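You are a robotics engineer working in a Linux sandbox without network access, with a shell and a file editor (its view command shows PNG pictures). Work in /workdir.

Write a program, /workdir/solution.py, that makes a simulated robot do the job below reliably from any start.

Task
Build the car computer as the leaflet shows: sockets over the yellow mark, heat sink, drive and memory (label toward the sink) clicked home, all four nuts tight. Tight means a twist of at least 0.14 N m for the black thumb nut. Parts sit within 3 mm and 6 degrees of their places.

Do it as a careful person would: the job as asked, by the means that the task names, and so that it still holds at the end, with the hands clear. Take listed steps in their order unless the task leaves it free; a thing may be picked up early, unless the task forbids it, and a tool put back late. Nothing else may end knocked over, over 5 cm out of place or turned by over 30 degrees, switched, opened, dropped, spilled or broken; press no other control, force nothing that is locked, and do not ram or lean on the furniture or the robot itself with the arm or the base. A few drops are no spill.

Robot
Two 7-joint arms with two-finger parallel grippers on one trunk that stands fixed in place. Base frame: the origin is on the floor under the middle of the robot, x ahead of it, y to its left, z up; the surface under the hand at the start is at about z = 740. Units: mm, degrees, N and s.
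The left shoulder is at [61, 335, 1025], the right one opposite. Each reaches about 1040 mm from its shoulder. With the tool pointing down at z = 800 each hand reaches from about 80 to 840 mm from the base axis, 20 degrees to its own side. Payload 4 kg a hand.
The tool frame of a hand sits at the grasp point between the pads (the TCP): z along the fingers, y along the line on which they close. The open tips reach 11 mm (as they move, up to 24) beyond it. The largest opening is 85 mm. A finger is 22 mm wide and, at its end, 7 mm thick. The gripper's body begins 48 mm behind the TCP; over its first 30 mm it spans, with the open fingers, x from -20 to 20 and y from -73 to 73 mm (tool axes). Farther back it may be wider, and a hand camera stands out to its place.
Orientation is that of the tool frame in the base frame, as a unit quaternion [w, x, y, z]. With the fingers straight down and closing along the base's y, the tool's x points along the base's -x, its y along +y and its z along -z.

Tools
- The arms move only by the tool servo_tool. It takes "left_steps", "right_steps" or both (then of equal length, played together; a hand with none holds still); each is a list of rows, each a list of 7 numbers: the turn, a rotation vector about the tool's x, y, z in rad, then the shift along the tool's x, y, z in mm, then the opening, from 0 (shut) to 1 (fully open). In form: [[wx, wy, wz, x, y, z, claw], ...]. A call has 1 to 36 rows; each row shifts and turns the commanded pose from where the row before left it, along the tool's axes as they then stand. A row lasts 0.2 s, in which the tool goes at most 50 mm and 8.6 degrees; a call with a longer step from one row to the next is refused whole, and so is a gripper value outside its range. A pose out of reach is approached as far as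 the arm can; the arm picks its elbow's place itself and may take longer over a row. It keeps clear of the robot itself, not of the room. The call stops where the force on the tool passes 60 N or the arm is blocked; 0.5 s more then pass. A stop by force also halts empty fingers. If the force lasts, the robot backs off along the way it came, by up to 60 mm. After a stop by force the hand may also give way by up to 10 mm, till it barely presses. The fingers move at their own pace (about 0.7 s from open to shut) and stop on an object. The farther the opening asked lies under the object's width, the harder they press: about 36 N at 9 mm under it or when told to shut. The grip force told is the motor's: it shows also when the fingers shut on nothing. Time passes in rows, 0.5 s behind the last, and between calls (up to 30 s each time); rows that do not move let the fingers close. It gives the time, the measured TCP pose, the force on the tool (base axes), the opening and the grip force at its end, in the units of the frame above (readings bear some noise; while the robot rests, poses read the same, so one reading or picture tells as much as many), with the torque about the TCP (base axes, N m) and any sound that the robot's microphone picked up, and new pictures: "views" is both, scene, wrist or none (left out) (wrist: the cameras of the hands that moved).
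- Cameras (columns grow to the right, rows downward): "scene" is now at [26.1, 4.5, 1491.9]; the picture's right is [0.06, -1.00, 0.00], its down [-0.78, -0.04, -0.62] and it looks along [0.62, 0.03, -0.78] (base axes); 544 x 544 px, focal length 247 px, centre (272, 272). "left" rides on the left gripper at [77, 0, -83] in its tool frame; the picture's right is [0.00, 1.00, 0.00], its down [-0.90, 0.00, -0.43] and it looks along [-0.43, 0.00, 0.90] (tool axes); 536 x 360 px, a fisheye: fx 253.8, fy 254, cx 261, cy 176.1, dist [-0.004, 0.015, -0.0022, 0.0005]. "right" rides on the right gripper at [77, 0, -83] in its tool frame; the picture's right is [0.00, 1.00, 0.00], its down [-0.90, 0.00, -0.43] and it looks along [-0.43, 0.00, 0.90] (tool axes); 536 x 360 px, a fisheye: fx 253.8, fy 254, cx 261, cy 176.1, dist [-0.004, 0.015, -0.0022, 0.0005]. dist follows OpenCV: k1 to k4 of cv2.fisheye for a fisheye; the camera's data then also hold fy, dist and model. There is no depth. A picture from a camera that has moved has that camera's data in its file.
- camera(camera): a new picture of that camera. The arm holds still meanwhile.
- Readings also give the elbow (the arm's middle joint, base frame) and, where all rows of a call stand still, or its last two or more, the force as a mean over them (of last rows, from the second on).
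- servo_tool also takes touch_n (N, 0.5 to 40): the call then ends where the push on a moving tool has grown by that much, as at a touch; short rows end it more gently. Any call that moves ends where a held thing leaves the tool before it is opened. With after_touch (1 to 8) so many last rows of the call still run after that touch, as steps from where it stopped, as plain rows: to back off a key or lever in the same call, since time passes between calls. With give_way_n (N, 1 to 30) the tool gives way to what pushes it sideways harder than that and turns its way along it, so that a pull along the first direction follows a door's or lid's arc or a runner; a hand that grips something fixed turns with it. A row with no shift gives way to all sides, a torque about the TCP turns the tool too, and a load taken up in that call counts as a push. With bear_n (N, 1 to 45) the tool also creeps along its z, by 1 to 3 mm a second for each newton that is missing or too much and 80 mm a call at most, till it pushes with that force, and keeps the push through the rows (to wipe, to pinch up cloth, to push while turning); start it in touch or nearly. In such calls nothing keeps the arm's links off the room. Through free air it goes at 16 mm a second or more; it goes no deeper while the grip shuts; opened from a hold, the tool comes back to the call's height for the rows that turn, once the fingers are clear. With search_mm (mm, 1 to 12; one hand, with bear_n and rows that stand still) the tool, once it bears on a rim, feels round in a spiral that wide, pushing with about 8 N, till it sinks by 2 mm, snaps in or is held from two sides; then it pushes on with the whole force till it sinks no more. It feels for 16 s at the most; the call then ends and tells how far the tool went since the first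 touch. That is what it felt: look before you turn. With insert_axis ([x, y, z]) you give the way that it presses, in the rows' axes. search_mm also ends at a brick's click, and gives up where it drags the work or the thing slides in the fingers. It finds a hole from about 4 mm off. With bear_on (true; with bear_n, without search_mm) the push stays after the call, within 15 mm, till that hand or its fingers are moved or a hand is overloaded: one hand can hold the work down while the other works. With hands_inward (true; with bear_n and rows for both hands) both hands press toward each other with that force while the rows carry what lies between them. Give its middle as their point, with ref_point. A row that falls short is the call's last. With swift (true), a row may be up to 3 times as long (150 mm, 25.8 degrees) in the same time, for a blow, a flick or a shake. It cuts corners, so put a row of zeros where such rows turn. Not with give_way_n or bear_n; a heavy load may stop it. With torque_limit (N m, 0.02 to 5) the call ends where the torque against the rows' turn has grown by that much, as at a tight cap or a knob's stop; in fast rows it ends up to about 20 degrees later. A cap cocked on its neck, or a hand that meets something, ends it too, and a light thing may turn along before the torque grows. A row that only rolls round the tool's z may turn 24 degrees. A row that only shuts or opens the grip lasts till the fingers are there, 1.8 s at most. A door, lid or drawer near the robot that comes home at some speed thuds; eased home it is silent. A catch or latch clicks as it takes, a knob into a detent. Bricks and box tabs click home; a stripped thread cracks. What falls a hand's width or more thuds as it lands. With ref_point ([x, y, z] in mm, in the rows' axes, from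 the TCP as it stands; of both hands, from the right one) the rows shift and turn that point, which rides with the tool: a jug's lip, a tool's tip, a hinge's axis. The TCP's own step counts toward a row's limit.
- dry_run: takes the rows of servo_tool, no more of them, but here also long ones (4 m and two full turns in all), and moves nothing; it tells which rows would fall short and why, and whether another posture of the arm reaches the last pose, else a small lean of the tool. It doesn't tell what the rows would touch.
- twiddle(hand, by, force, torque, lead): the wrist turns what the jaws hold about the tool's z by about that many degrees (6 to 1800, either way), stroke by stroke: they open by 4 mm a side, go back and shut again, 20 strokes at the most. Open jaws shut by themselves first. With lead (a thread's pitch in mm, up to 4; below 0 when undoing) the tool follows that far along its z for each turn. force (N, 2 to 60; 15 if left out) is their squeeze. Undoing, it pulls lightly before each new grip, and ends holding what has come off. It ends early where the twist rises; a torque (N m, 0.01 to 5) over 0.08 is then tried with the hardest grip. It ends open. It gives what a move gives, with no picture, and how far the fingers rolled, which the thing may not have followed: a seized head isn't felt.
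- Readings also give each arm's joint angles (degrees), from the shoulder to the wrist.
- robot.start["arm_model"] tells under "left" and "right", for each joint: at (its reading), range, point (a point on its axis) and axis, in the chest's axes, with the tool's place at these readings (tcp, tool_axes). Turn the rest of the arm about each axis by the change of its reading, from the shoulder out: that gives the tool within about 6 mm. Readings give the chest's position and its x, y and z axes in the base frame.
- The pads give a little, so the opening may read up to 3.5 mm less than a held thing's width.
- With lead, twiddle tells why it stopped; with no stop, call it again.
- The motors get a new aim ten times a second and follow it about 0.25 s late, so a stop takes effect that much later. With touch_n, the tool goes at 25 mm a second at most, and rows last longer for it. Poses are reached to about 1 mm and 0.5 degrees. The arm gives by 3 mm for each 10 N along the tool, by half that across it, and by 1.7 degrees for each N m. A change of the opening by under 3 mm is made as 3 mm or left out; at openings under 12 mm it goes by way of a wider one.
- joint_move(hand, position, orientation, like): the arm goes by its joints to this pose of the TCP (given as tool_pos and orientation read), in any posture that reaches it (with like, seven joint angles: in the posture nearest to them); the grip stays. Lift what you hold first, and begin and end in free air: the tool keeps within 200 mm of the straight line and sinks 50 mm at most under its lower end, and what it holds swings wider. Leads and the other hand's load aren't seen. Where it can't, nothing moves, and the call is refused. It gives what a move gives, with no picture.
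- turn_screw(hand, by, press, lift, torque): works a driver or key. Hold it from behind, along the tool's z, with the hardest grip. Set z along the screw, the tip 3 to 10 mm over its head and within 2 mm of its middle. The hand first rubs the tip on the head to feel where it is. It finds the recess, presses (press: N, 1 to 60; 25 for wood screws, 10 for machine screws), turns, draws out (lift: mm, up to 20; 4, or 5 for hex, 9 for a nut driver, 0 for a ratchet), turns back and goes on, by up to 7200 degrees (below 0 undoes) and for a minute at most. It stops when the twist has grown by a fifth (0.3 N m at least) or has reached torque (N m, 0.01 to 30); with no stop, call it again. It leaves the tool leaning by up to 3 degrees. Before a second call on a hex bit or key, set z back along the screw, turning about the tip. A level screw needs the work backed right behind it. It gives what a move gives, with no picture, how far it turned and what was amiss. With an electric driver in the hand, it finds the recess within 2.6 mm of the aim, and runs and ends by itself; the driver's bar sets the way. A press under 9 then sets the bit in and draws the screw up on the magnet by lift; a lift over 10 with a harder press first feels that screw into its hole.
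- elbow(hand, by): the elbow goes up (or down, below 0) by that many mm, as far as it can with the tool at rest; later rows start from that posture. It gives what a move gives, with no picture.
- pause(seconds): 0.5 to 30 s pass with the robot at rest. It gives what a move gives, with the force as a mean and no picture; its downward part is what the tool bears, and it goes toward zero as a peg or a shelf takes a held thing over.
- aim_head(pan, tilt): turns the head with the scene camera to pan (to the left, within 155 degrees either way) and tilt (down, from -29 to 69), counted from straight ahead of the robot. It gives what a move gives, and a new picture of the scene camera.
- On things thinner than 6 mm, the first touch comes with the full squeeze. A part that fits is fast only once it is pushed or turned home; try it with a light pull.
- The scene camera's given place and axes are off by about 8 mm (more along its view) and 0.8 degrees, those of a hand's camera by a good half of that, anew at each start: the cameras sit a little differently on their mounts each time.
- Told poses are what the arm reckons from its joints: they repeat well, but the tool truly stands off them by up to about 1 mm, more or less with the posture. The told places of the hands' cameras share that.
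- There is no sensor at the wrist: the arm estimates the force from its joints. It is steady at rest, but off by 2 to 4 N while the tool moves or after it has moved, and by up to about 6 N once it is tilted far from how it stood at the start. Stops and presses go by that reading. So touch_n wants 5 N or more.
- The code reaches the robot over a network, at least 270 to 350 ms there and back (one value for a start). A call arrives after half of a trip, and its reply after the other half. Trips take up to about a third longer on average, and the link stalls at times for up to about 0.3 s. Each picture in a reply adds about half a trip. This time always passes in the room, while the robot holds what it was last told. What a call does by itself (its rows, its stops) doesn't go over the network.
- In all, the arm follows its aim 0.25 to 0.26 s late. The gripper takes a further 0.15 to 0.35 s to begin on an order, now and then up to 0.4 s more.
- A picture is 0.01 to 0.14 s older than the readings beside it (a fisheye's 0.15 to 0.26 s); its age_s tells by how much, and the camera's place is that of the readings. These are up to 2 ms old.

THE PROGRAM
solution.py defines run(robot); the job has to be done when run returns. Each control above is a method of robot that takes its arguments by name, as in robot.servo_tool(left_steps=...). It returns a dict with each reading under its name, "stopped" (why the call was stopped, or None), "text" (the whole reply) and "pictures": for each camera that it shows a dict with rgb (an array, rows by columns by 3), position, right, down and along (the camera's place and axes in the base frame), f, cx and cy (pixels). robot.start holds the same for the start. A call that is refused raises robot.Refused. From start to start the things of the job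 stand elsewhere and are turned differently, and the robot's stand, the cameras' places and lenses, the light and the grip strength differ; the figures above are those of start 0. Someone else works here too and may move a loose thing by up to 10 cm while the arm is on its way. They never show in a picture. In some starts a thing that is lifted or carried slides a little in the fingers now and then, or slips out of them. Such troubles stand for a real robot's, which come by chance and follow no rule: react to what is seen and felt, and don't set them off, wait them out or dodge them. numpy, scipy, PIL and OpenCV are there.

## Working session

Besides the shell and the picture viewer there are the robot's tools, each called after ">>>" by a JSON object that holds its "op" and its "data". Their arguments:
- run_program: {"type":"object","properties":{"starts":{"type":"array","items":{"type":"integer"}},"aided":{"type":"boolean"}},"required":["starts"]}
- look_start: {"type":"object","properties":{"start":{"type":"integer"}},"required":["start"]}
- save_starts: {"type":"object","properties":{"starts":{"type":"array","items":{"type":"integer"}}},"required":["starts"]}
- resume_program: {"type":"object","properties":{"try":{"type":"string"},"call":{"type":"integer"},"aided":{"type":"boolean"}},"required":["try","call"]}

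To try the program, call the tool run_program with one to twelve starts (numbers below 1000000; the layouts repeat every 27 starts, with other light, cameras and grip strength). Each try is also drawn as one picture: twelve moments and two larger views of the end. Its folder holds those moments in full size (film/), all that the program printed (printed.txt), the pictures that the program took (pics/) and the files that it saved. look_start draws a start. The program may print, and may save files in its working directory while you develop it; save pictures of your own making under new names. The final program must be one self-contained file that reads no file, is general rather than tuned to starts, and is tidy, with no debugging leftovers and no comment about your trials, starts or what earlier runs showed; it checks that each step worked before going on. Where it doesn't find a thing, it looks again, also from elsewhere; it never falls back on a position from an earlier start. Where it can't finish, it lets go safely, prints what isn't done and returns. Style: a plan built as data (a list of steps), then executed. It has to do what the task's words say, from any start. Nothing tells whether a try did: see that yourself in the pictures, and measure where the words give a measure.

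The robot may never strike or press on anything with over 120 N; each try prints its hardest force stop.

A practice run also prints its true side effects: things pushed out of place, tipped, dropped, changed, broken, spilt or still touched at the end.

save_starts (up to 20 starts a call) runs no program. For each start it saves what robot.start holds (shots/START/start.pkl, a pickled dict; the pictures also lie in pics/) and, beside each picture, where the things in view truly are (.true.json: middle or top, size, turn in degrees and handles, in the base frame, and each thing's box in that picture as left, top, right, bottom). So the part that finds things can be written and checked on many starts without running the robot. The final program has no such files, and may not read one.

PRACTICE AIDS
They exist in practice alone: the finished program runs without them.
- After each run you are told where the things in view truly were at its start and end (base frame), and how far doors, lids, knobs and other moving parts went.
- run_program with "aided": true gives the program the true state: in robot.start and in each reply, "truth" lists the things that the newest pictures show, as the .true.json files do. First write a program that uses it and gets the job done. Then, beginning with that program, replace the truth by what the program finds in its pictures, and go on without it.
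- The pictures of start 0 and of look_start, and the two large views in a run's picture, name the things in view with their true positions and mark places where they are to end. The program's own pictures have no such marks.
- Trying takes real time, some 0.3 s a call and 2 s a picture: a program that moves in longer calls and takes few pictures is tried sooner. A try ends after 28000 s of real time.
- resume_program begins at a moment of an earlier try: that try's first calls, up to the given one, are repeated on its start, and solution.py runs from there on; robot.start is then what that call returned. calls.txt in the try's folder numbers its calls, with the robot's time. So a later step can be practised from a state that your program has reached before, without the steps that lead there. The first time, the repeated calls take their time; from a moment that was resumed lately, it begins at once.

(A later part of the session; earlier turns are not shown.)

```bash
cd /workdir; cat src/03_vision.py src/04_parts.py
```

```text
# ---------------------------------------------------------------- pictures and edge fitting

# The hand camera's nominal pose in the tool frame.
CAMERA_IN_TOOL = frame((77.0, 0.0, -82.5), spin((0, 1, 0), -25.5) @ spin(UP, 90))


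class Camera:
    """What is learnt about a hand camera: its mount's correction and how it renders grey."""

    def __init__(self):
        self.mount, self.correction = np.zeros(6), np.eye(4)
        self.grey = np.log([155.0, 148.0, 130.0])

    def remount(self, mount):
        self.mount, self.correction = np.array(mount), nudged(np.eye(4), mount)

    def balance(self, shots):
        """Takes the bright, nearly colourless pixels (the work board's) for grey."""
        logs = np.log(np.concatenate([shot.image[:200:3, 100:-100:3].reshape(-1, 3) for shot in shots]) + 4)
        logs = logs[logs[:, 1] > np.median(logs[:, 1]) - 0.2]
        for tolerance in (0.16, 0.08):
            offset = logs - self.grey
            neutral = np.abs(offset - offset[:, 1:2]).max(1) < tolerance
            if neutral.sum() > 500:
                self.grey = np.median(logs[neutral], axis=0)


class Shot:
    """A hand camera's picture."""

    def __init__(self, picture, camera, opening):
        u, _, vt = np.linalg.svd(np.array([picture["right"], picture["down"], picture["along"]]).T)
        self.told = frame(picture["position"], u @ vt)
        self.tool = self.told @ inverse(CAMERA_IN_TOOL)
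        self.camera = camera
        self.focus = np.array([picture["f"], picture["fy"]])
        self.centre = np.array([picture["cx"], picture["cy"]])
        self.lens = np.r_[picture["dist"][::-1], 1.0]
        self.image = cv2.GaussianBlur(np.asarray(picture["rgb"], np.float32), (0, 0), 0.6)
        self.covers = [(finger_solids(opening), self.tool)]

    @property
    def pose(self):
        return self.told @ self.camera.correction

    def pixels(self, local):
        """Where points given in the camera's frame show."""
        radius = np.maximum(np.hypot(local[..., 0], local[..., 1]), 1e-9)
        angle = np.arctan2(radius, local[..., 2])
        scale = angle * np.polyval(self.lens, angle * angle) / radius
        return local[..., :2] * scale[..., None] * self.focus + self.centre

    def project(self, points):
        return self.pixels(apply(inverse(self.pose), points))

    def rays(self, pixels):
        xy = (np.asarray(pixels, float) - self.centre) / self.focus
        radius = np.maximum(np.linalg.norm(xy, axis=-1, keepdims=True), 1e-9)
        angle = radius
        for _ in range(4):
            angle = radius / np.polyval(self.lens, angle * angle)
        return np.concatenate([xy / radius * np.sin(angle), np.cos(angle)], -1) @ self.pose[:3, :3].T

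    def on_level(self, pixels, z):
        """Where the rays of these pixels meet the level z."""
        rays, eye = self.rays(pixels), self.pose[:3, 3]
        return eye + rays * (z - eye[2]) / np.minimum(rays[..., 2:], -1e-3)

    def sees(self, points, covers=(), margin=2.0):
        """Which points lie in the picture and are not behind the gripper or another cover."""
        pixels = self.project(points)
        size = np.array(self.image.shape[1::-1])
        seen = ((pixels > 5) & (pixels < size - 6)).all(1) & (np.hypot(*(pixels - self.centre).T) < 255)
        for solids, pose in [*self.covers, *covers]:
            seen &= ~hidden(solids, pose, self.pose[:3, 3], points, margin)
        return seen


def sample(image, pixels):
    pixels = pixels.astype(np.float32)
    return cv2.remap(image, pixels[..., 0], pixels[..., 1], cv2.INTER_CUBIC, borderMode=cv2.BORDER_REPLICATE)


class Edges:
    """The picture's edges that lie nearest to a thing's outline at a guessed pose."""

    def __init__(self, shot, solids, pose, reach, covers=()):
        eye = shot.pose[:3, 3]
        pieces = [(*piece, np.tile(TINTS[solid.tint], (len(piece[0]), 1)))
                  for solid in solids if solid.tint for piece in solid.outline(apply(inverse(pose), eye))]
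        points, tangents, inward, tints = (np.concatenate(column) for column in zip(*pieces))
        world = apply(pose, points)
        keep = shot.sees(world, covers) & ~hidden(solids, pose, eye, world, -0.15)
        points, tangents, inward, tints = points[keep], tangents[keep], inward[keep], tints[keep]
        self.shot, self.expected = shot, len(points)
        self.points, self.pixels, self.normals = np.zeros((0, 3)), np.zeros((0, 2)), np.zeros((0, 2))
        if not len(points):
            return
        pixels = shot.project(world[keep])
        along = unit(shot.project(apply(pose, points + 0.1 * tangents)) - pixels)
        normals = along[:, ::-1] * (1, -1)
        normals *= np.sign(((shot.project(apply(pose, points + 0.1 * inward)) - pixels) * normals).sum(1))[:, None]
        offsets = np.arange(-reach - 2, reach + 2.01, 0.5)
        line = pixels[:, None] + offsets[:, None] * normals[:, None]
        colours = sum(sample(shot.image, line + k * along[:, None]) for k in (-0.8, 0, 0.8)) / 3
        slope = np.linalg.norm(colours[:, 4:-2] - colours[:, 2:-4], axis=2)
        logs = np.log(np.maximum(colours, 0) + 8)
        change = logs[:, 6:] - logs[:, :-6]
        score = np.where(tints.any(1)[:, None], (change * tints[:, None]).sum(2), np.abs(change).mean(2))
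        offsets = offsets[3:-3]
        peak = np.zeros(slope.shape, bool)
        peak[:, 1:-1] = (slope[:, 1:-1] >= slope[:, :-2]) & (slope[:, 1:-1] > slope[:, 2:])
        score = np.where(peak & (score > 0.07) & (slope > 2.5),
                         np.sqrt(np.abs(score) * slope) * np.exp(-0.5 * (offsets / (reach + 0.5)) ** 2), 0)
        rows = np.flatnonzero(score.max(1) > 0)
        best = score[rows].argmax(1)
        before, at, after = slope[rows, best - 1], slope[rows, best], slope[rows, best + 1]
        shift = offsets[best] + 0.25 * (before - after) / np.minimum(before - 2 * at + after, -1e-6)
        self.points, self.normals = points[rows], normals[rows]
        self.pixels = pixels[rows] + shift[:, None] * normals[rows]

    def misses(self, pose):
        """How many pixels the outline at this pose lies off each edge."""
        return ((self.shot.project(apply(pose, self.points)) - self.pixels) * self.normals).sum(1)


def solve(misses, start, prior, softness, rounds=3):
    """Robust Gauss-Newton: small misses(x) in pixels, against the pull of prior(x) in sigmas."""
    x, probes = np.array(start, float), np.eye(len(start)) * 1e-3
    for _ in range(rounds):
        miss, pull = misses(x), prior(x)
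        weight = 1 / (1 + (miss / softness) ** 2) / max(softness, 0.7) ** 2
        slopes = np.array([misses(x + probe) - miss for probe in probes]) / 1e-3
        pulls = np.array([prior(x + probe) - pull for probe in probes]) / 1e-3
        x -= np.linalg.solve((slopes * weight) @ slopes.T + pulls @ pulls.T + 1e-6 * np.eye(len(x)),
                             (slopes * weight) @ miss + pulls @ pull)
    return x


def fit(solids, guess, shots, slack, reaches=(6, 4, 2.5, 1.5, 1.5), covers=(), pivot=None, step=np.zeros(6)):
    """The pose that lays the solids' outlines on the pictures' edges, and the share that matches.

    slack: how far (mm and degrees) it may plausibly be off the guess, along and about the pivot frame's axes.
    """
    pivot = frame(apply(guess, corners_of(solids).mean(0))) if pivot is None else pivot
    local = inverse(pivot) @ guess
    for reach in reaches:
        edges = [Edges(shot, solids, nudged(pivot, step) @ local, reach, covers) for shot in shots]
        step = solve(lambda x: np.concatenate([e.misses(nudged(pivot, x) @ local) for e in edges]),
                     step, lambda x: x / slack, reach / 3)
    pose = nudged(pivot, step) @ local
    close = sum((np.abs(e.misses(pose)) < 0.9).sum() for e in edges)
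    return pose, close / max(sum(e.expected for e in edges), 25)


def fit_widely(solids, guess, shots, slack, covers=(), pivot=None, good=0.9):
    """As fit, but while the match is not good it starts afresh from other poses within the slack."""
    best = fit(solids, guess, shots, slack, (4, 2.5, 1.5, 1.5), covers, pivot)
    for step in np.random.default_rng(2).normal(0, 0.8, (16, 6)) * slack:
        if best[1] >= good:
            break
        other = fit(solids, guess, shots, slack, (4, 2.5, 1.5, 1.5), covers, pivot, step)
        if other[1] > best[1] + 0.03:
            best = other
    return best


def calibrate(things, shots):
    """Refines a camera's mount together with the (solids, pose) pairs that its shots show."""
    camera, poses = shots[0].camera, [pose for _, pose in things]
    slack = np.r_[4, 4, 4, 0.5, 0.5, 0.5, np.full(6 * len(poses), 50.0)]
    for reach in (12, 9, 6, 4, 3, 2, 1.5, 1.5):
        edges = [[Edges(shot, solids, pose, reach) for shot in shots] for (solids, _), pose in zip(things, poses)]

        def misses(x):
            camera.remount(x[:6])
            return np.concatenate([e.misses(nudged(pose, step))
                                   for pose, step, seen in zip(poses, x[6:].reshape(-1, 6), edges) for e in seen])

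        x = solve(misses, np.r_[camera.mount, np.zeros(6 * len(poses))], lambda x: x / slack, reach / 3)
        share = (np.abs(misses(x)) < 0.9).sum() / max(sum(e.expected for seen in edges for e in seen), 25)
        poses = [nudged(pose, step) for pose, step in zip(poses, x[6:].reshape(-1, 6))]
    return poses, share


# ---------------------------------------------------------------- the kit

TABLE = 740.0
FINGERS_DOWN = np.diag([-1.0, 1.0, -1.0])


def inside(solids, count, shell=0.0):
    """Evenly scattered points in the solids or, with shell, in a layer that far round them."""
    corners = corners_of(solids)
    points = np.random.default_rng(1).uniform(corners.min(0) - 2 * shell, corners.max(0) + 2 * shell, (20000, 3))
    depth = np.min([solid.distance(points) for solid in solids], axis=0)
    return points[(depth > shell) & (depth < 2 * shell) if shell else depth <= 0][:count]


def turns(tilts, yaws=(0,), ways=(0, 90, 180, 270)):
    """Rotations by each yaw, then over by each tilt about the level axis at each heading."""
    return [spin(spin(UP, way)[:, 0], tilt) @ spin(UP, yaw)
            for tilt in tilts for way in (ways if tilt % 180 else (0,)) for yaw in yaws]


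def spun(rotations, step, tilts=(0,), span=360):
    """The rotations, tipped to four sides by each tilt, then turned about the vertical in steps."""
    return [spin(UP, yaw) @ tip @ turn for turn in rotations for tip in turns(tilts) for yaw in range(0, span, step)]


def rolled(*tilts):
    return turns(tilts, ways=[0])


class Grasp:
    """A tool pose in a part's frame whose pads, closing across `width`, pinch the point `at`.

    The tips reach `bite` beyond that point or, where `floor` is given, down to that height.
    `dip` is how much lower the hand is sent so that the tips surely touch the ground.
    """

    def __init__(self, at, width, yaw, pitch, floor=None, bite=None, aside=0.0, cost=0.0, dip=0.0):
        turn = spin(UP, yaw) @ FINGERS_DOWN @ spin((0, 1, 0), pitch)
        if floor is not None:
            bite = (at[2] - floor - 11 * abs(turn[2, 0])) / -turn[2, 2]
        self.pose = frame(at + turn @ (aside, 0, bite - tip_reach(width)), turn)
        self.pinch = frame(at, turn)
        self.width, self.cost, self.dip = width, cost, dip


def top_grasps(at, width, yaws, pitches, floors, asides=(0,)):
    """Grasps from above; the upright, central one down to the first floor is liked best."""
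    return [Grasp(at, width, yaw, pitch, floor, None, aside, abs(pitch) + 2 * abs(floor - floors[0]) + abs(aside))
            for yaw in yaws for pitch in sorted({*pitches, *np.negative(pitches)})
            for floor in floors for aside in asides]


def tipping_grasps(at, width, pitches, bites, yaws=(90,)):
    """Slanting grasps across a part's x, for turning it over."""
    return [Grasp(at, width, yaw, sign * pitch, bite=bite, aside=aside, cost=4 * (bites[0] - bite) + abs(aside))
            for yaw in yaws for pitch in pitches for sign in (1, -1) for bite in bites for aside in (0, 3, -3)]


def edge_grasps(thickness, width, height, dip):
    """Grasps across y for a part that lies on its face: one corner of each pad reaches down to the ground."""
    return [Grasp((sign * facing * (0.4 - thickness / 2), 0, height), width, 90 - 90 * facing, sign * pitch,
                  bite=0, aside=11 * -sign, cost=5, dip=dip)
            for facing in (1, -1) for sign in (1, -1) for pitch in (28, 36, 45, 54, 62, 89)]


# Where a part goes: the kind of thing it goes on, its pose there, and how far above that it starts to go in.
Seat = namedtuple("Seat", "on pose entry")


class Kind(Body):
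    """A sort of thing: its shape, where it shows which colour, how it may rest and be grasped.

    patches: (solid, colour, weight) with the main colour first. twins: the moves that leave it the same.
    rests: the rotations it usually has; tumbles: further ones after a fall; sides: those it may be laid down in.
    tipping: further grasps, only for putting it down again. holder: the only seat in which it stands upright.
    lookalikes: the moves that leave it nearly the same; telltales: (solid, colour) of spots that tell these apart.
    """

    def __init__(self, name, solids, patches, rests, tumbles=(), sides=(), grasps=(), tipping=(),
                 twins=(np.eye(4),), count=1, holder=None, lookalikes=(), telltales=()):
        super().__init__(solids)
        self.name, self.count, self.twins, self.holder = name, count, np.array(twins), holder
        self.grasps, self.tipping, self.sides = grasps, tipping, sides
        self.lookalikes, self.telltales = lookalikes, [(inside([solid], 30), colour) for solid, colour in telltales]
        main = patches[0][0].corners()
        self.middle = main.mean(0)
        self.size = np.linalg.norm(main - self.middle, axis=1).max()
        self.marks = patches[1:]
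        self.patches = [(inside([solid], 48), colour, weight) for solid, colour, weight in patches]
        self.shell = inside([patches[0][0]], 2000, 3 + self.size / 60)
        self.feet = np.r_[corners_of(solids[:2]), self.patches[0][0]]
        self.rests = [self.resting(turn, np.array([0, 0, -holder.entry if holder else 0])) for turn in rests]
        self.tumbles = [self.resting(turn, np.zeros(3)) for turn in tumbles]

    def resting(self, turn, spot):
        """The pose with this rotation whose middle is over the spot and whose lowest point is at its height."""
        return frame(spot - np.r_[(turn @ self.middle)[:2], (self.points @ turn[2]).min()], turn)

    def grounded(self, pose):
        """The pose set square on the table, on the work board or in the holder, if it nearly is so."""
        steepest = pose[:3, np.abs(pose[2, :3]).argmax()]
        turn = swing(steepest * steepest[2], UP) @ pose[:3, :3]
        for height in (12 + self.holder.pose[2, 3],) if self.holder and tilt_of(pose) < 5 else (0, 12):
            square = self.resting(turn, np.r_[apply(pose, self.middle)[:2], TABLE + height])
            if np.less(gap(square, pose), (3.5, 2.2)).all():
                return square
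        return pose


def spins(step):
    return [flat(0, 0, 0, yaw) for yaw in range(0, 360, step)]


def flips(height, axes):
    """No move, then half turns about some of the axes x, y and z, taken through a point at this height."""
    halves = [np.eye(3), *(spin(np.eye(3)["xyz".index(axis)], 180) for axis in axes)]
    return [frame(height * UP, turn) @ frame(-height * UP) for turn in halves]


# Plates and board: origin amid the holes on the top face, sockets and yellow mark toward -x.
STUDS = [(44.0, 54.0), (44.0, -54.0), (-44.0, 54.0), (-44.0, -54.0)]
ALL_ROUND, UPRIGHT, ON_FACES = range(0, 360, 10), rolled(0), turns([90], ways=[90, 270])
ON_SIDES = turns([90], (0, 180), [0])

WORK = Kind("work board",
            [Box((-140, -300, -12), (140, 300, -0.1)), Box((-140, -300, 0), (140, 300, 0), "any"),
             Box((-50, 205, 0), (-30, 285, 6)), Box((-110, 225, 0), (-90, 265, 7.3)),
             Box((11, 136, 0), (119, 264, 10)), Box((7, -270, 0), (123, -130, 10)),
             *[Rod(-35, -125 - 45 * k, 2, 0, 12, "brass") for k in range(4)]],
            [(Box((-140, -300, -2), (140, 300, 2)), "grey", 1)],
            turns([0], range(-30, 31, 2)))
BASE = Kind("base plate",
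            [Box((-68, -80, -6), (68, 80, 0), "dark"), Box((-67, -14.5, 0), (-55.6, 36, 0), "brass"),
             *[Rod(x, y, 4.8, 0, 10) for x, y in STUDS], *[Rod(x, y, 4.8, 10, 10, "brass") for x, y in STUDS],
             *[Rod(x, y, 2.1, 10, 68, "any") for x, y in STUDS]],
            [(Box((-68, -80, -2), (68, 80, 2)), "slate", 1), (Box((-66, -13, -1), (-57, 35, 1)), "brass", 0.5)],
            turns([0, 7], ALL_ROUND),
            grasps=[grasp for x, y in STUDS for yaw in (90, -90)
                    for grasp in top_grasps((x, y, 34), 4, [heading((x, y)) + yaw], [0, 15], [16, 24])])
BOARD = Kind("main board",
             [Box((-54, -64, -1.6), (54, 64, 0)), Box((-54.1, -64.1, 0), (54.1, 64.1, 0), "green"),
              *[Rod(x, y, 2.9, 0, 0, "not green") for x, y in STUDS],
              Box((-23, -7, 0), (23, 39, 6), "dark"), Box((36, -37, 0), (44, 37, 7.5), "light"),
              Box((-4.9, -43.9, 0), (4.9, -22.1, 9), "red"), Box((-54.7, -6, 0), (-36.3, 28, 16.3), "any")],
             [(Box((-54, -64, -2), (54, 64, 2)), "green", 1.2), (Box((-4, -43, 2), (4, -23, 8)), "red", 0.4)],
             spun(UPRIGHT, 10), spun(UPRIGHT, 10, [8, 20, 35]),
             grasps=top_grasps((0, 16, 4), 46, [0, 180], [0, 6, 12, 18], [1.3]))
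PLATE = Kind("top plate",
             [Box((-57.6, -70, -3), (57.6, 70, 0), "any"), Box((-23.9, -23.9, 0), (23.9, 23.9, 13), "dark"),
              *[Rod(x, y, 2.4, 0, 0, "dark") for x, y in STUDS]],
             [(Box((-24, -24, 0), (24, 24, 13)), "dark", 1.2)],
             spun(UPRIGHT, 10, span=180), spun(UPRIGHT, 10, [8, 20, 35], 180),
             grasps=top_grasps((0, 0, 8), 49, [0, 90, 180, 270], [0, 8, 16, 24], [2]), twins=spins(180))

# Small parts: origin amid the lower end. Card and drive are thin along x, the card's label toward -x.
SINK = Kind("heat sink",
            [Box((-19.9, -19.9, 0), (19.9, 19.9, 26), "dark blue")],
            [(Box((-20, -20, 0), (20, 20, 26)), "blue", 1)],
            turns([0, 17, 33], range(0, 90, 15)), spun(rolled(90), 15, [0, 17], 180), ON_SIDES,
            top_grasps((0, 0, 18), 40, [90, 270], [0, 12], [8, 13]),
            [*tipping_grasps((0, 0, 17), 40, [15, 30, 45, 60], [7, 3]),
             *tipping_grasps((0, 0, 9), 40, [120, 135, 150], [7, 3])], spins(90),
            lookalikes=flips(13, "x"), telltales=[(Box((-14, -14, 0), (14, 14, 0.1)), "smooth blue")])
CARD = Kind("memory card",
            [Box((-0.5, -33.7, 5.2), (0.5, 33.7, 30), "dark blue"), Box((-0.5, -33.7, 0), (0.5, 33.7, 5.2), "any"),
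             *[Box((-1.6, y - 6, 8.7), (1.6, y + 6, 25.7), "not blue") for y in (-24, -8, 8, 24)],
             Box((-1.9, -23, 10.6), (-1.62, 23, 24), "light")],
            [(Box((-1.5, -34, 6), (1.5, 34, 30)), "card", 1.5)],
            spun(UPRIGHT, 10), spun(ON_FACES, 10, [0, 17]), ON_FACES,
            top_grasps((0, 0, 23), 3, [90, 270], [0, 12], [18]), edge_grasps(3.2, 67.6, 22, 1.5),
            holder=Seat(WORK, frame((-40, 245, 1)), 5),
            lookalikes=flips(17.6, "xyz"), telltales=[(Box((-0.5, -32, 1.5), (0.5, 32, 3.5)), "gilt")])
DRIVE = Kind("flash drive",
             [Box((-3.8, -12.2, 7), (3.8, 12.2, 35), "red"), Box((-2.2, -6, 0), (2.2, 6, 7), "any"),
              *[Box((x, -10, 14.2), (x + 0.28, 10, 30.2), "light") for x in (-4.1, 3.82)]],
             [(Box((-4, -12, 7), (4, 12, 35)), "red", 1.3)],
             turns([0], range(-90, 90, 10)), spun(ON_FACES[:1], 12, [0, 20]) + spun(rolled(90), 12),
             ON_FACES + ON_SIDES, top_grasps((0, 0, 27), 8, [90, 270], [0, 12], [19]),
             edge_grasps(7.6, 24.4, 22, 0) + tipping_grasps((0, 0, 26), 8, [30, 45, 60, 90], [4, 0], (90, 270)),
             holder=Seat(WORK, frame((-100, 245, 1)), 6.3), lookalikes=flips(21, "x"))
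SPACER = Kind("spacer",
              [Rod(0, 0, 5.9, 0, 45, "brass"), Rod(0, 0, 2.6, 45, 45, "dark")],
              [(Rod(0, 0, 5, 0, 45), "brass", 1)],
              UPRIGHT + spun(rolled(90), 12, span=180) + spun(rolled(72), 30), spun(rolled(80, 55), 20), ON_SIDES,
              top_grasps((0, 0, 36), 12, [90], [0, 15], [27, 33], [0, 4, -4]),
              tipping_grasps((0, 0, 35), 12, [30, 45, 60, 75, 90], [4, 2, 1, 0, -1]),
              [twin @ flip for twin in spins(15) for flip in flips(22.5, "x")], 4)
NUT = Kind("thumb nut",
           [Rod(0, 0, 10.8, 4.5, 15, "dark"), Rod(0, 0, 5.9, 0, 4.5, "brass"), Rod(0, 0, 2.6, 15, 15, "dark")],
           [(Rod(0, 0, 10.5, 4.5, 15), "dark", 1), (Rod(0, 0, 5.5, 0, 4), "brass", 0.2)],
           rolled(0, 180) + spun(rolled(90), 30) + spun(rolled(40, 140), 45), spun(rolled(20, 65, 115, 160), 45),
           ON_SIDES, top_grasps((0, 0, 10), 22, [90], [0], [4, 7], [0, 4, -4]),
           [*tipping_grasps((0, 0, 10), 22, range(15, 91, 15), [6, 4, 3, 2, 1]),
            *tipping_grasps((0, 0, 6.5), 22, range(105, 180, 15), [6, 4, 3, 2, 1])], spins(10), 4)
```

```bash
cd /workdir; cat src/05_search.py src/07_bench.py
```

```text
# ---------------------------------------------------------------- finding things

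def ramp(values, none, full):
    return np.clip((values - none) / (full - none), 0, 1)


def colour_maps(shot):
    """How surely each pixel has each colour."""
    logs = np.log(shot.image + 4) - shot.camera.grey.astype(np.float32)
    level, red, blue = logs[..., 1], logs[..., 0] - logs[..., 1], logs[..., 2] - logs[..., 1]
    plain = ramp(blue, -0.33, -0.2) * ramp(red, -0.3, -0.18) * ramp(red, 0.4, 0.28)
    neutral = ramp(np.maximum(np.abs(red), np.abs(blue)), 0.2, 0.1)
    bluish, dark = ramp(blue - red, 0.1, 0.45) * ramp(blue, -0.05, 0.15), ramp(level, -0.4, -0.95) * plain
    brass, shade = ramp(blue, -0.5, -0.8) * ramp(red, -0.1, 0.05), np.log(shot.image[..., 2] + 12)
    roughness = cv2.GaussianBlur(np.abs(shade - cv2.GaussianBlur(shade, (0, 0), 2)), (0, 0), 2.5)
    return {
        "brass": brass,
        "gilt": np.maximum(brass, ramp(level, 0.25, 0.4)),
        "green": ramp(red, -0.08, -0.25) * ramp(blue, 0.1, -0.05),
        "blue": np.maximum(bluish, 0.6 * ramp(level, -1.5, -2) * plain),
        "smooth blue": bluish * ramp(roughness, 0.06, 0.025),
        "red": ramp(red, 0.5, 0.8) * ramp(blue, -0.7, -0.45),
        "dark": dark,
        "card": np.max([bluish, dark, ramp(level, 0.15, 0.3) * plain], axis=0),
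        "slate": ramp(level, -0.25, -0.5) * neutral,
        "grey": ramp(level, -0.7, -0.4) * neutral,
    }


def open_view(shot):
    """Which pixels show the room rather than the gripper or the lens's rim."""
    height, width = shot.image.shape[:2]
    pixels = np.stack(np.meshgrid(np.arange(2, width, 4), np.arange(2, height, 4)), -1).reshape(-1, 2)
    seen = shot.sees(shot.pose[:3, 3] + 200 * shot.rays(pixels), margin=3).reshape(height // 4, -1)
    return cv2.resize(seen.astype(np.float32), (width, height), interpolation=cv2.INTER_NEAREST)


class Votes:
    """For a grid of points over the table, the share of the shots that see each colour there.

    `floor` holds, for each column of the grid, the top of what is known to lie there.
    """

    STEP, RISE = 2.5, 4.0

    def __init__(self, shots, low, high, top):
        self.shots, self.low = shots, np.array([*low, TABLE + 0.5])
        self.steps = np.array([self.STEP, self.STEP, self.RISE])
        self.shape = tuple(np.ceil((np.array([*high, top]) - self.low) / self.steps).astype(int))
        self.floor = np.full(self.shape[:2], TABLE, np.float32)
        views, self.colours = np.zeros(self.shape, np.float32), {}
        for shot in shots:
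            first, last = (np.clip(self.cell(shot.pose[:3, 3] + r)[:2], 0, self.shape[:2]) for r in (-330, 330))
            if (last <= first).any():
                continue
            window = np.s_[first[0]:last[0], first[1]:last[1]]
            ground = self.place(np.stack(np.mgrid[(*window, slice(1))], -1))[:, :, 0]
            pixels = np.stack([shot.project(ground + level * self.RISE * UP).astype(np.float32)
                               for level in range(self.shape[2])], 2).reshape(len(ground), -1, 2)
            usable = open_view(shot)

            def gather(values):
                return cv2.remap(values * usable, pixels, None, cv2.INTER_LINEAR).reshape(*ground.shape[:2], -1)

            views[window] += gather(1)
            for colour, values in colour_maps(shot).items():
                self.colours.setdefault(colour, np.zeros(self.shape, np.float32))[window] += gather(values)
        if not self.colours:
            raise Trouble("the cameras could not get a view of the place")
        for values in self.colours.values():
            values /= np.maximum(views, 1.5)

    def cell(self, points):
        return np.round((points - self.low) / self.steps).astype(int)

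    def place(self, cells):
        return self.low + cells * self.steps

    def at(self, colour, points):
        cells = np.clip(self.cell(points), 0, np.array(self.shape) - 1)
        return self.colours[colour][cells[..., 0], cells[..., 1], cells[..., 2]]

    def explain(self, thing):
        """Builds a known thing into the floor and takes out the votes that it accounts for."""
        for solid in thing.kind.solids:
            corners = apply(thing.pose, solid.corners())
            outline = cv2.convexHull(self.cell(corners)[:, 1::-1].astype(np.int32))
            top = np.sort(corners[:, 2])[len(corners) // 2]
            self.floor = np.maximum(self.floor, cv2.fillConvexPoly(np.zeros_like(self.floor), outline, top))
        if thing.kind is WORK:
            return
        corners = thing.points
        first, last = np.clip(self.cell(np.array([corners.min(0) - 12, corners.max(0) + 15])), 0, self.shape)
        window = tuple(slice(a, b) for a, b in zip(first, last))
        points = apply(inverse(thing.pose), self.place(np.stack(np.mgrid[window], -1)))
        shape, points = points.shape[:3], points.reshape(-1, 3)
        outside = (thing.kind.distance(points) > 2.5).reshape(shape)
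        for values in self.colours.values():
            values[window] *= outside
        for solid, colour, _ in thing.kind.marks:
            self.colours[colour][window] *= (solid.distance(points) > 10).reshape(shape)

    def template(self, kind, rest):
        """The (points, colour, weight) whose votes add up to the score of a pose."""
        patches = [(apply(rest, points), colour, weight) for points, colour, weight in kind.patches]
        body, shell = patches[0][0][:, 2], apply(rest, kind.shell)
        shell = shell[(shell[:, 2] > body.min()) & (shell[:, 2] < body.max())][:64]
        return [*patches, (shell, patches[0][1], -1)]

    def score(self, kind, pose):
        return sum(weight * self.at(colour, points).mean() for points, colour, weight in self.template(kind, pose))

    def search(self, kind, rests, least, allowed=None):
        """Yields, best first, the places where the kind's colours show, each as poses sorted by their score."""
        stride, pad, levels = 1 + int(kind.size / 70), int(max(kind.size, 100) / self.STEP) + 10, self.shape[2]
        above = np.minimum((self.floor[..., None] - TABLE) / self.RISE + np.arange(5), levels - 1).astype(int)
        density = np.take_along_axis(self.colours[kind.patches[0][1]], above, 2).max(2)
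        cells = stride * np.argwhere(cv2.blur(density, (int(kind.size / 3),) * 2)[::stride, ::stride] > 0.25)
        if allowed:
            cells = cells[allowed(self.low[:2] + self.STEP * cells)]
        if not len(cells):
            return
        floor = np.pad(cv2.erode(self.floor, np.ones((5, 5))), pad, constant_values=TABLE)
        padded = {colour: np.pad(self.colours[colour], ((pad, pad), (pad, pad), (0, 0)))
                  for _, colour, _ in kind.patches}
        origins = (cells + pad) @ (floor.shape[1], 1)

        def columns(points):
            return origins + (np.round(points[:, :2] / self.STEP).astype(int) @ (floor.shape[1], 1))[:, None]

        scores, heights = np.zeros((2, len(rests), len(cells)), np.float32)
        for score, height, rest in zip(scores, heights, rests):
            feet = apply(rest, kind.feet).astype(np.float32)
            height += (floor.take(columns(feet)) - feet[:, 2:]).max(0) + feet[:, 2].min()
            for points, colour, weight in self.template(kind, rest):
                level = np.clip((height + (points[:, 2:] - self.low[2])) / self.RISE + 0.5, 0, levels - 1)
                score += weight * padded[colour].take(columns(points) * levels + level.astype(int)).mean(0)
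        places = self.low[:2] + self.STEP * cells
        while scores.max() > least:
            away = np.linalg.norm(places - places[scores.max(0).argmax()], axis=1)
            near = np.flatnonzero(away < 8 + kind.size / 10)
            best = near[scores[:, near].argmax(1)]
            order = np.argsort(-scores[np.arange(len(best)), best])
            yield [shifted(rests[k], np.r_[places[best[k]], heights[k, best[k]]]) for k in order]
            scores[:, away < 0.8 * kind.size + 5] = 0


class Thing:
    def __init__(self, kind, pose, match=0.0):
        self.kind, self.pose, self.match, self.fitted = kind, pose, match, False

    @property
    def middle(self):
        return apply(self.pose, self.kind.middle)

    @property
    def points(self):
        return apply(self.pose, self.kind.points)

    def distance(self, points):
        return self.kind.distance(apply(inverse(self.pose), points))

    def covers(self, point):
        """Whether the point is over or under the thing."""
        return (np.abs(apply(inverse(self.pose), point))[:2] < self.kind.bounds.high[:2]).all()

    def lose(self):
        """Notes that it has fallen: it is to be looked for round the place under it."""
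        self.pose, self.match = self.kind.resting(np.eye(3), np.r_[self.middle[:2], TABLE]), 0.0


def covers_of(things):
    return [(thing.kind.solids, thing.pose) for thing in things]


def best_shots(shots, point, count):
    seeing = [shot for shot in shots if shot.sees(np.array([point]))[0]]
    return sorted(seeing, key=lambda shot: np.linalg.norm(shot.pose[:3, 3] - point))[:count]


def lies_flat(pose):
    return np.abs(pose[2, :3]).max() > 0.9993


def resting_slack(pose):
    """How far a thing may be off a resting pose: little in height and tilt where it lies flat."""
    return (3, 3, 0.3, 0.3, 0.3, 8) if lies_flat(pose) else (3, 3, 3, 7, 7, 8)


def plausible(kind, pose, others):
    """Whether a thing at this pose neither floats nor lies inside another."""
    body, points = apply(pose, kind.patches[0][0]), apply(pose, kind.points)
    if any((other.distance(body) < -0.5).mean() > 0.2 for other in others):
        return False
    return points[:, 2].min() < TABLE + 4 or any(other.distance(points).min() < 4 for other in others)


def evidence(thing, shots, covers):
    """How well the thing's telltale spots show their colour: from -1 to 1, and 0 where they are hidden."""
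    total = 0.0
    for shot, (points, colour) in itertools.product(shots, thing.kind.telltales):
        points = apply(thing.pose, points)
        shown = sample(colour_maps(shot)[colour], shot.project(points)[None])[0]
        total += np.mean((2 * shown - 1) * shot.sees(points, covers + covers_of([thing]), -0.5)) / len(shots)
    return total


def recognise(kind, guesses, votes, others, lookalikes):
    """Of the guessed poses and their lookalikes, the one whose outline and colours match best; or None."""
    middle = apply(guesses[0], kind.middle)
    shots = best_shots(votes.shots, middle, 3 if kind.size < 45 else 5)
    others = [other for other in others if other.distance(np.array([middle]))[0] < kind.size + 30]
    classes = [list(itertools.islice((guess for guess in guesses if lies_flat(guess) == level
                                      and (kind is BASE or plausible(kind, guess, others))), 7))
               for level in (True, False)]
    if not shots or not any(classes):
        return None

    def judged(pose, share):
        points = apply(pose, kind.points)
        sunk = max([TABLE - points[:, 2].min(), *(-other.distance(points).min() for other in others)])
        doubt = 0.05 * np.clip(sunk - 2, 0, 4) + 0.06 * (not lies_flat(pose))
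        return Thing(kind, pose, share + 0.5 * votes.score(kind, pose) - doubt)

    covers = covers_of(others)
    trials = [(Thing(kind, guess), resting_slack(guess)) for guess in classes[0] + classes[1]]
    for reaches, keep in (((6, 4, 2) if kind.size < 100 else (14, 10, 6, 4, 2), 4), ((3, 2, 1.5), 1)):
        trials = [(judged(*fit(kind.solids, thing.pose, shots, slack, reaches, covers)), slack)
                  for thing, slack in trials]
        trials = sorted(trials, key=lambda trial: -trial[0].match)[:keep]
    best, slack = trials[0]
    if kind.size > 45 or best.match < 0.5:
        return best
    best = max(best, judged(*fit_widely(kind.solids, best.pose, shots, slack, covers, good=0.85)),
               key=lambda thing: thing.match)
    rivals = [judged(*fit(kind.solids, best.pose @ flip, shots, slack, (4, 2.5, 1.5, 1.5), covers))
              for flip in lookalikes if not kind.holder or tilt_of(best.pose @ flip) < 135]
    shots = best_shots(votes.shots, middle, 5)
    return max(rivals, key=lambda thing: thing.match + 0.5 * evidence(thing, shots, covers), default=best)


# ---------------------------------------------------------------- the bench

KINDS = (BASE, BOARD, SINK, PLATE, DRIVE, CARD, SPACER, NUT)
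SURVEY_AREA = ((230, -560), (900, 500))


class Bench:
    """What is known to be on the table."""

    def __init__(self):
        self.things, self.cloth = [], np.zeros((0, 3))
        self.upset = set()  # kinds that have given trouble, and may lie anyhow

    def loose(self, kind):
        return [thing for thing in self.things if thing.kind is kind and not thing.fitted]

    def the(self, kind):
        for thing in self.things:
            if thing.kind is kind:
                return thing
        raise Trouble(f"the {kind.name} is not to be seen")

    def others(self, *things):
        return [thing for thing in self.things if thing not in things]

    def place(self, seat):
        return levelled(self.the(seat.on).pose @ seat.pose)

    def update(self, thing, pose):
        """Notes a measured pose; a fitted thing keeps its height and takes the whole assembly along."""
        pose = flat(*pose[:2, 3], thing.pose[2, 3], heading(pose[:3, 0])) if thing.fitted else thing.kind.grounded(pose)
        change = pose @ inverse(thing.pose)
        for other in self.things:
            if other is thing or (thing.fitted and other.fitted):
                other.pose = change @ other.pose

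    def count_in(self, kind, seat):
        """Notes that a part has become one with the assembly."""
        part = Thing(kind, self.the(seat.on).pose @ seat.pose, 1.0)
        part.fitted = True
        same = [thing for thing in self.loose(kind)
                if kind.count == 1 or math.dist(thing.middle[:2], part.middle[:2]) < 10]
        self.things = [*self.others(*same), part]

    def walls(self):
        """The wall to the right of the work board, and the leaflet that leans behind it."""
        work = self.the(WORK).pose
        return Walls(apply(work, [(0, -540, 0), (180, 0, -12)]), [work[:3, 1], work[:3, :3] @ (-0.91, 0, 0.42)])

    def within_field(self, places):
        """Which places lie on the table, short of the leaflet behind the work board."""
        if not self.loose(WORK):
            return np.ones(len(places), bool)
        x = apply(inverse(self.the(WORK).pose), np.c_[places, np.zeros(len(places))])[:, 0]
        return (x > -400) & (x < 160)

    def votes(self, shots, low, high):
        return Votes(shots, low, high, 48 + max([TABLE + 12, *(t.middle[2] for t in self.things if t.fitted)]))

    def find(self, kind, votes, others, least, earlier=()):
        """The things of one kind that the votes and pictures show, besides the others; earlier poses are hints."""
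        wanted = kind.count - sum(thing.fitted or kind.count == 1 for thing in others if thing.kind is kind)
        rests, lookalikes = (kind.rests + kind.tumbles, kind.lookalikes) if kind in self.upset else (kind.rests, ())
        places = itertools.islice(votes.search(kind, rests, 0.3, self.within_field), wanted + 2 * (kind.size < 45))
        hints = [[thing.pose] for thing in earlier if thing.match and not lies_flat(thing.pose)]
        if kind.holder:
            hints.append(self.place(kind.holder) @ spins(180))
        found = [recognise(kind, guesses, votes, others, lookalikes) for guesses in (*places, *hints) if wanted]
        kept = []
        for thing in sorted(filter(None, found), key=lambda thing: -thing.match):
            if thing.match > least and all(math.dist(thing.middle, other.middle) > 9 for other in kept):
                kept.append(thing)
        for thing in kept[:wanted]:
            if kind is WORK:
                thing.pose = flat(*thing.pose[:2, 3], TABLE + 12, heading(thing.pose[:3, 0]))
            votes.explain(thing)
        return kept[:wanted]

    def take_stock(self, shots, kinds=KINDS, known=()):
        """Forgets the loose things, but for the known ones, and finds them afresh in pictures of the whole table."""
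        votes = self.votes(shots, *SURVEY_AREA)
        work = self.find(WORK, votes, [], 0.35) or self.loose(WORK)
        self.things = work + [thing for thing in self.things if thing.fitted or thing in known]
        for thing in self.things:
            votes.explain(thing)
        for kind in kinds:
            self.things += self.find(kind, votes, self.things, 0.55)
        places = votes.place(np.argwhere(votes.colours["green"][::2, ::2, :15:2] > 0.6) * 2)
        self.cloth = places[np.abs(places[:, 1] - self.the(WORK).pose[1, 3]) > 320]

    def refresh(self, shots, centre, radius, sought):
        """Looks over close pictures for the sought kind and the small parts; gives the sought things it saw."""
        votes, seen = self.votes(shots, centre[:2] - radius - sought.size, centre[:2] + radius + sought.size), []
        kinds = [kind for kind in KINDS if kind is sought or kind in (SINK, SPACER, NUT)]
        doubted = [thing for kind in kinds for thing in self.loose(kind)
                   if np.abs(thing.middle - centre)[:2].max() < radius + sought.size]
        for thing in self.others(*doubted):
            votes.explain(thing)
        for kind in kinds:
            old = [thing for thing in self.loose(kind) if thing in doubted or kind.count == 1]
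            found = self.find(kind, votes, self.others(*old, *doubted), 0.8, old)
            for thing in old:
                replaced = any(kind.count == 1 or math.dist(thing.middle, new.middle) < 12 for new in found)
                if replaced or (kind is sought and math.dist(thing.middle, centre) < 12):
                    self.things.remove(thing)
            self.things += found
            seen += found if kind is sought else []
        return seen

    def find_again(self, shots):
        """Finds the assembly by its topmost plate after it has been shifted; tells whether it did."""
        top = max((thing for thing in self.things if thing.fitted and thing.kind in (BASE, BOARD, PLATE)),
                  key=lambda thing: thing.pose[2, 3])
        votes = self.votes(shots, top.middle[:2] - 220, top.middle[:2] + 220)
        votes.floor[:] = top.points[:, 2].min()
        covers = [thing for thing in self.things if thing.fitted and thing is not top]
        for guess in next(votes.search(top.kind, list(filter(lies_flat, top.kind.rests)), 0.1), [])[:12]:
            guess = min(guess @ top.kind.twins, key=lambda pose: gap(pose, top.pose)[1])
            moved = [(thing.kind.solids, guess @ inverse(top.pose) @ thing.pose) for thing in covers]
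            pose, share = fit(top.kind.solids, guess, shots, (4, 4, 1, 0.3, 0.3, 8), (12, 8, 5, 3, 2, 1.5), moved)
            if share > 0.5:
                self.update(top, pose)
                return True
        return False

    def height_in(self, kind, seat, shots):
        """How far above this seat the pictures show such a part, square over it; None if they show none."""
        place = self.place(seat)
        middle = apply(place, kind.middle)
        covers = covers_of(thing for thing in self.things if thing.fitted)
        pose, share = max((fit(kind.solids, raised(place, height), shots, (0.4, 0.4, 1, 0.7, 0.7, 0.7),
                               (3, 2, 1.5), covers) for height in (0, 3.5)), key=lambda trial: trial[1])
        votes = Votes(shots, middle[:2] - kind.size - 15, middle[:2] + kind.size + 15, middle[2] + 40)
        match, offset = share + 0.5 * votes.score(kind, pose), apply(pose, kind.middle) - middle
        return offset[2] if match > 0.7 and np.hypot(*offset[:2]) < 2.8 and gap(pose, place)[1] < 5.5 else None

    def room(self, body, pose, things, most):
        """How far a body at this pose keeps off the table, the cloth and the things, up to `most`."""
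        points, back = apply(pose, body.points), inverse(pose)
        reach = Box(points.min(0), points.max(0))
        room = body.nearest(apply(back, self.cloth), min(most, reach.low[2] - TABLE))
        for thing in things:
            if room > 0 and reach.distance(thing.middle[None])[0] < thing.kind.size + 90:
                room = body.apart(thing.kind, back @ thing.pose, room)
        return room

    def level_spots(self, margin):
        """A grid of points that have level ground for this far (along x and y) round them."""
        work = self.the(WORK)
        grid = np.mgrid[-340:100:10, -300:301:10].reshape(2, -1).T
        beyond = (np.abs(grid) - (140, 300)) / margin
        on_board, on_table = (beyond < -0.75).all(1), beyond[:, 0] > 1.1
        spots = apply(work.pose, np.c_[grid, np.zeros(len(grid))])
        spots[:, 2] = np.where(on_board, TABLE + 12, TABLE)
        return spots[on_board | on_table]

    def free_spots(self, thing, count, spacing, margin):
        """Places, the roomiest first, where a thing has at least this margin round it."""
        spots = self.level_spots(thing.kind.size + 15)
        work = self.the(WORK)
        probes = apply(inverse(work.pose), spots + 5 * UP)
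        room = np.min([other.distance(spots + 5 * UP) for other in self.others(thing, work)]
                      + [solid.distance(probes) for solid in work.kind.solids[2:]], axis=0) - thing.kind.size
        merit = np.minimum(room, 50) - 0.04 * np.linalg.norm(spots - thing.middle, axis=1)
        merit = np.where(room > margin, merit - 0.06 * np.abs(spots[:, :2] - (480, 0)).sum(1), -np.inf)
        chosen = []
        while len(chosen) < count and merit.max() > -np.inf:
            chosen.append(spots[merit.argmax()])
            merit[np.linalg.norm(spots - chosen[-1], axis=1) < spacing] = -np.inf
        return chosen
```

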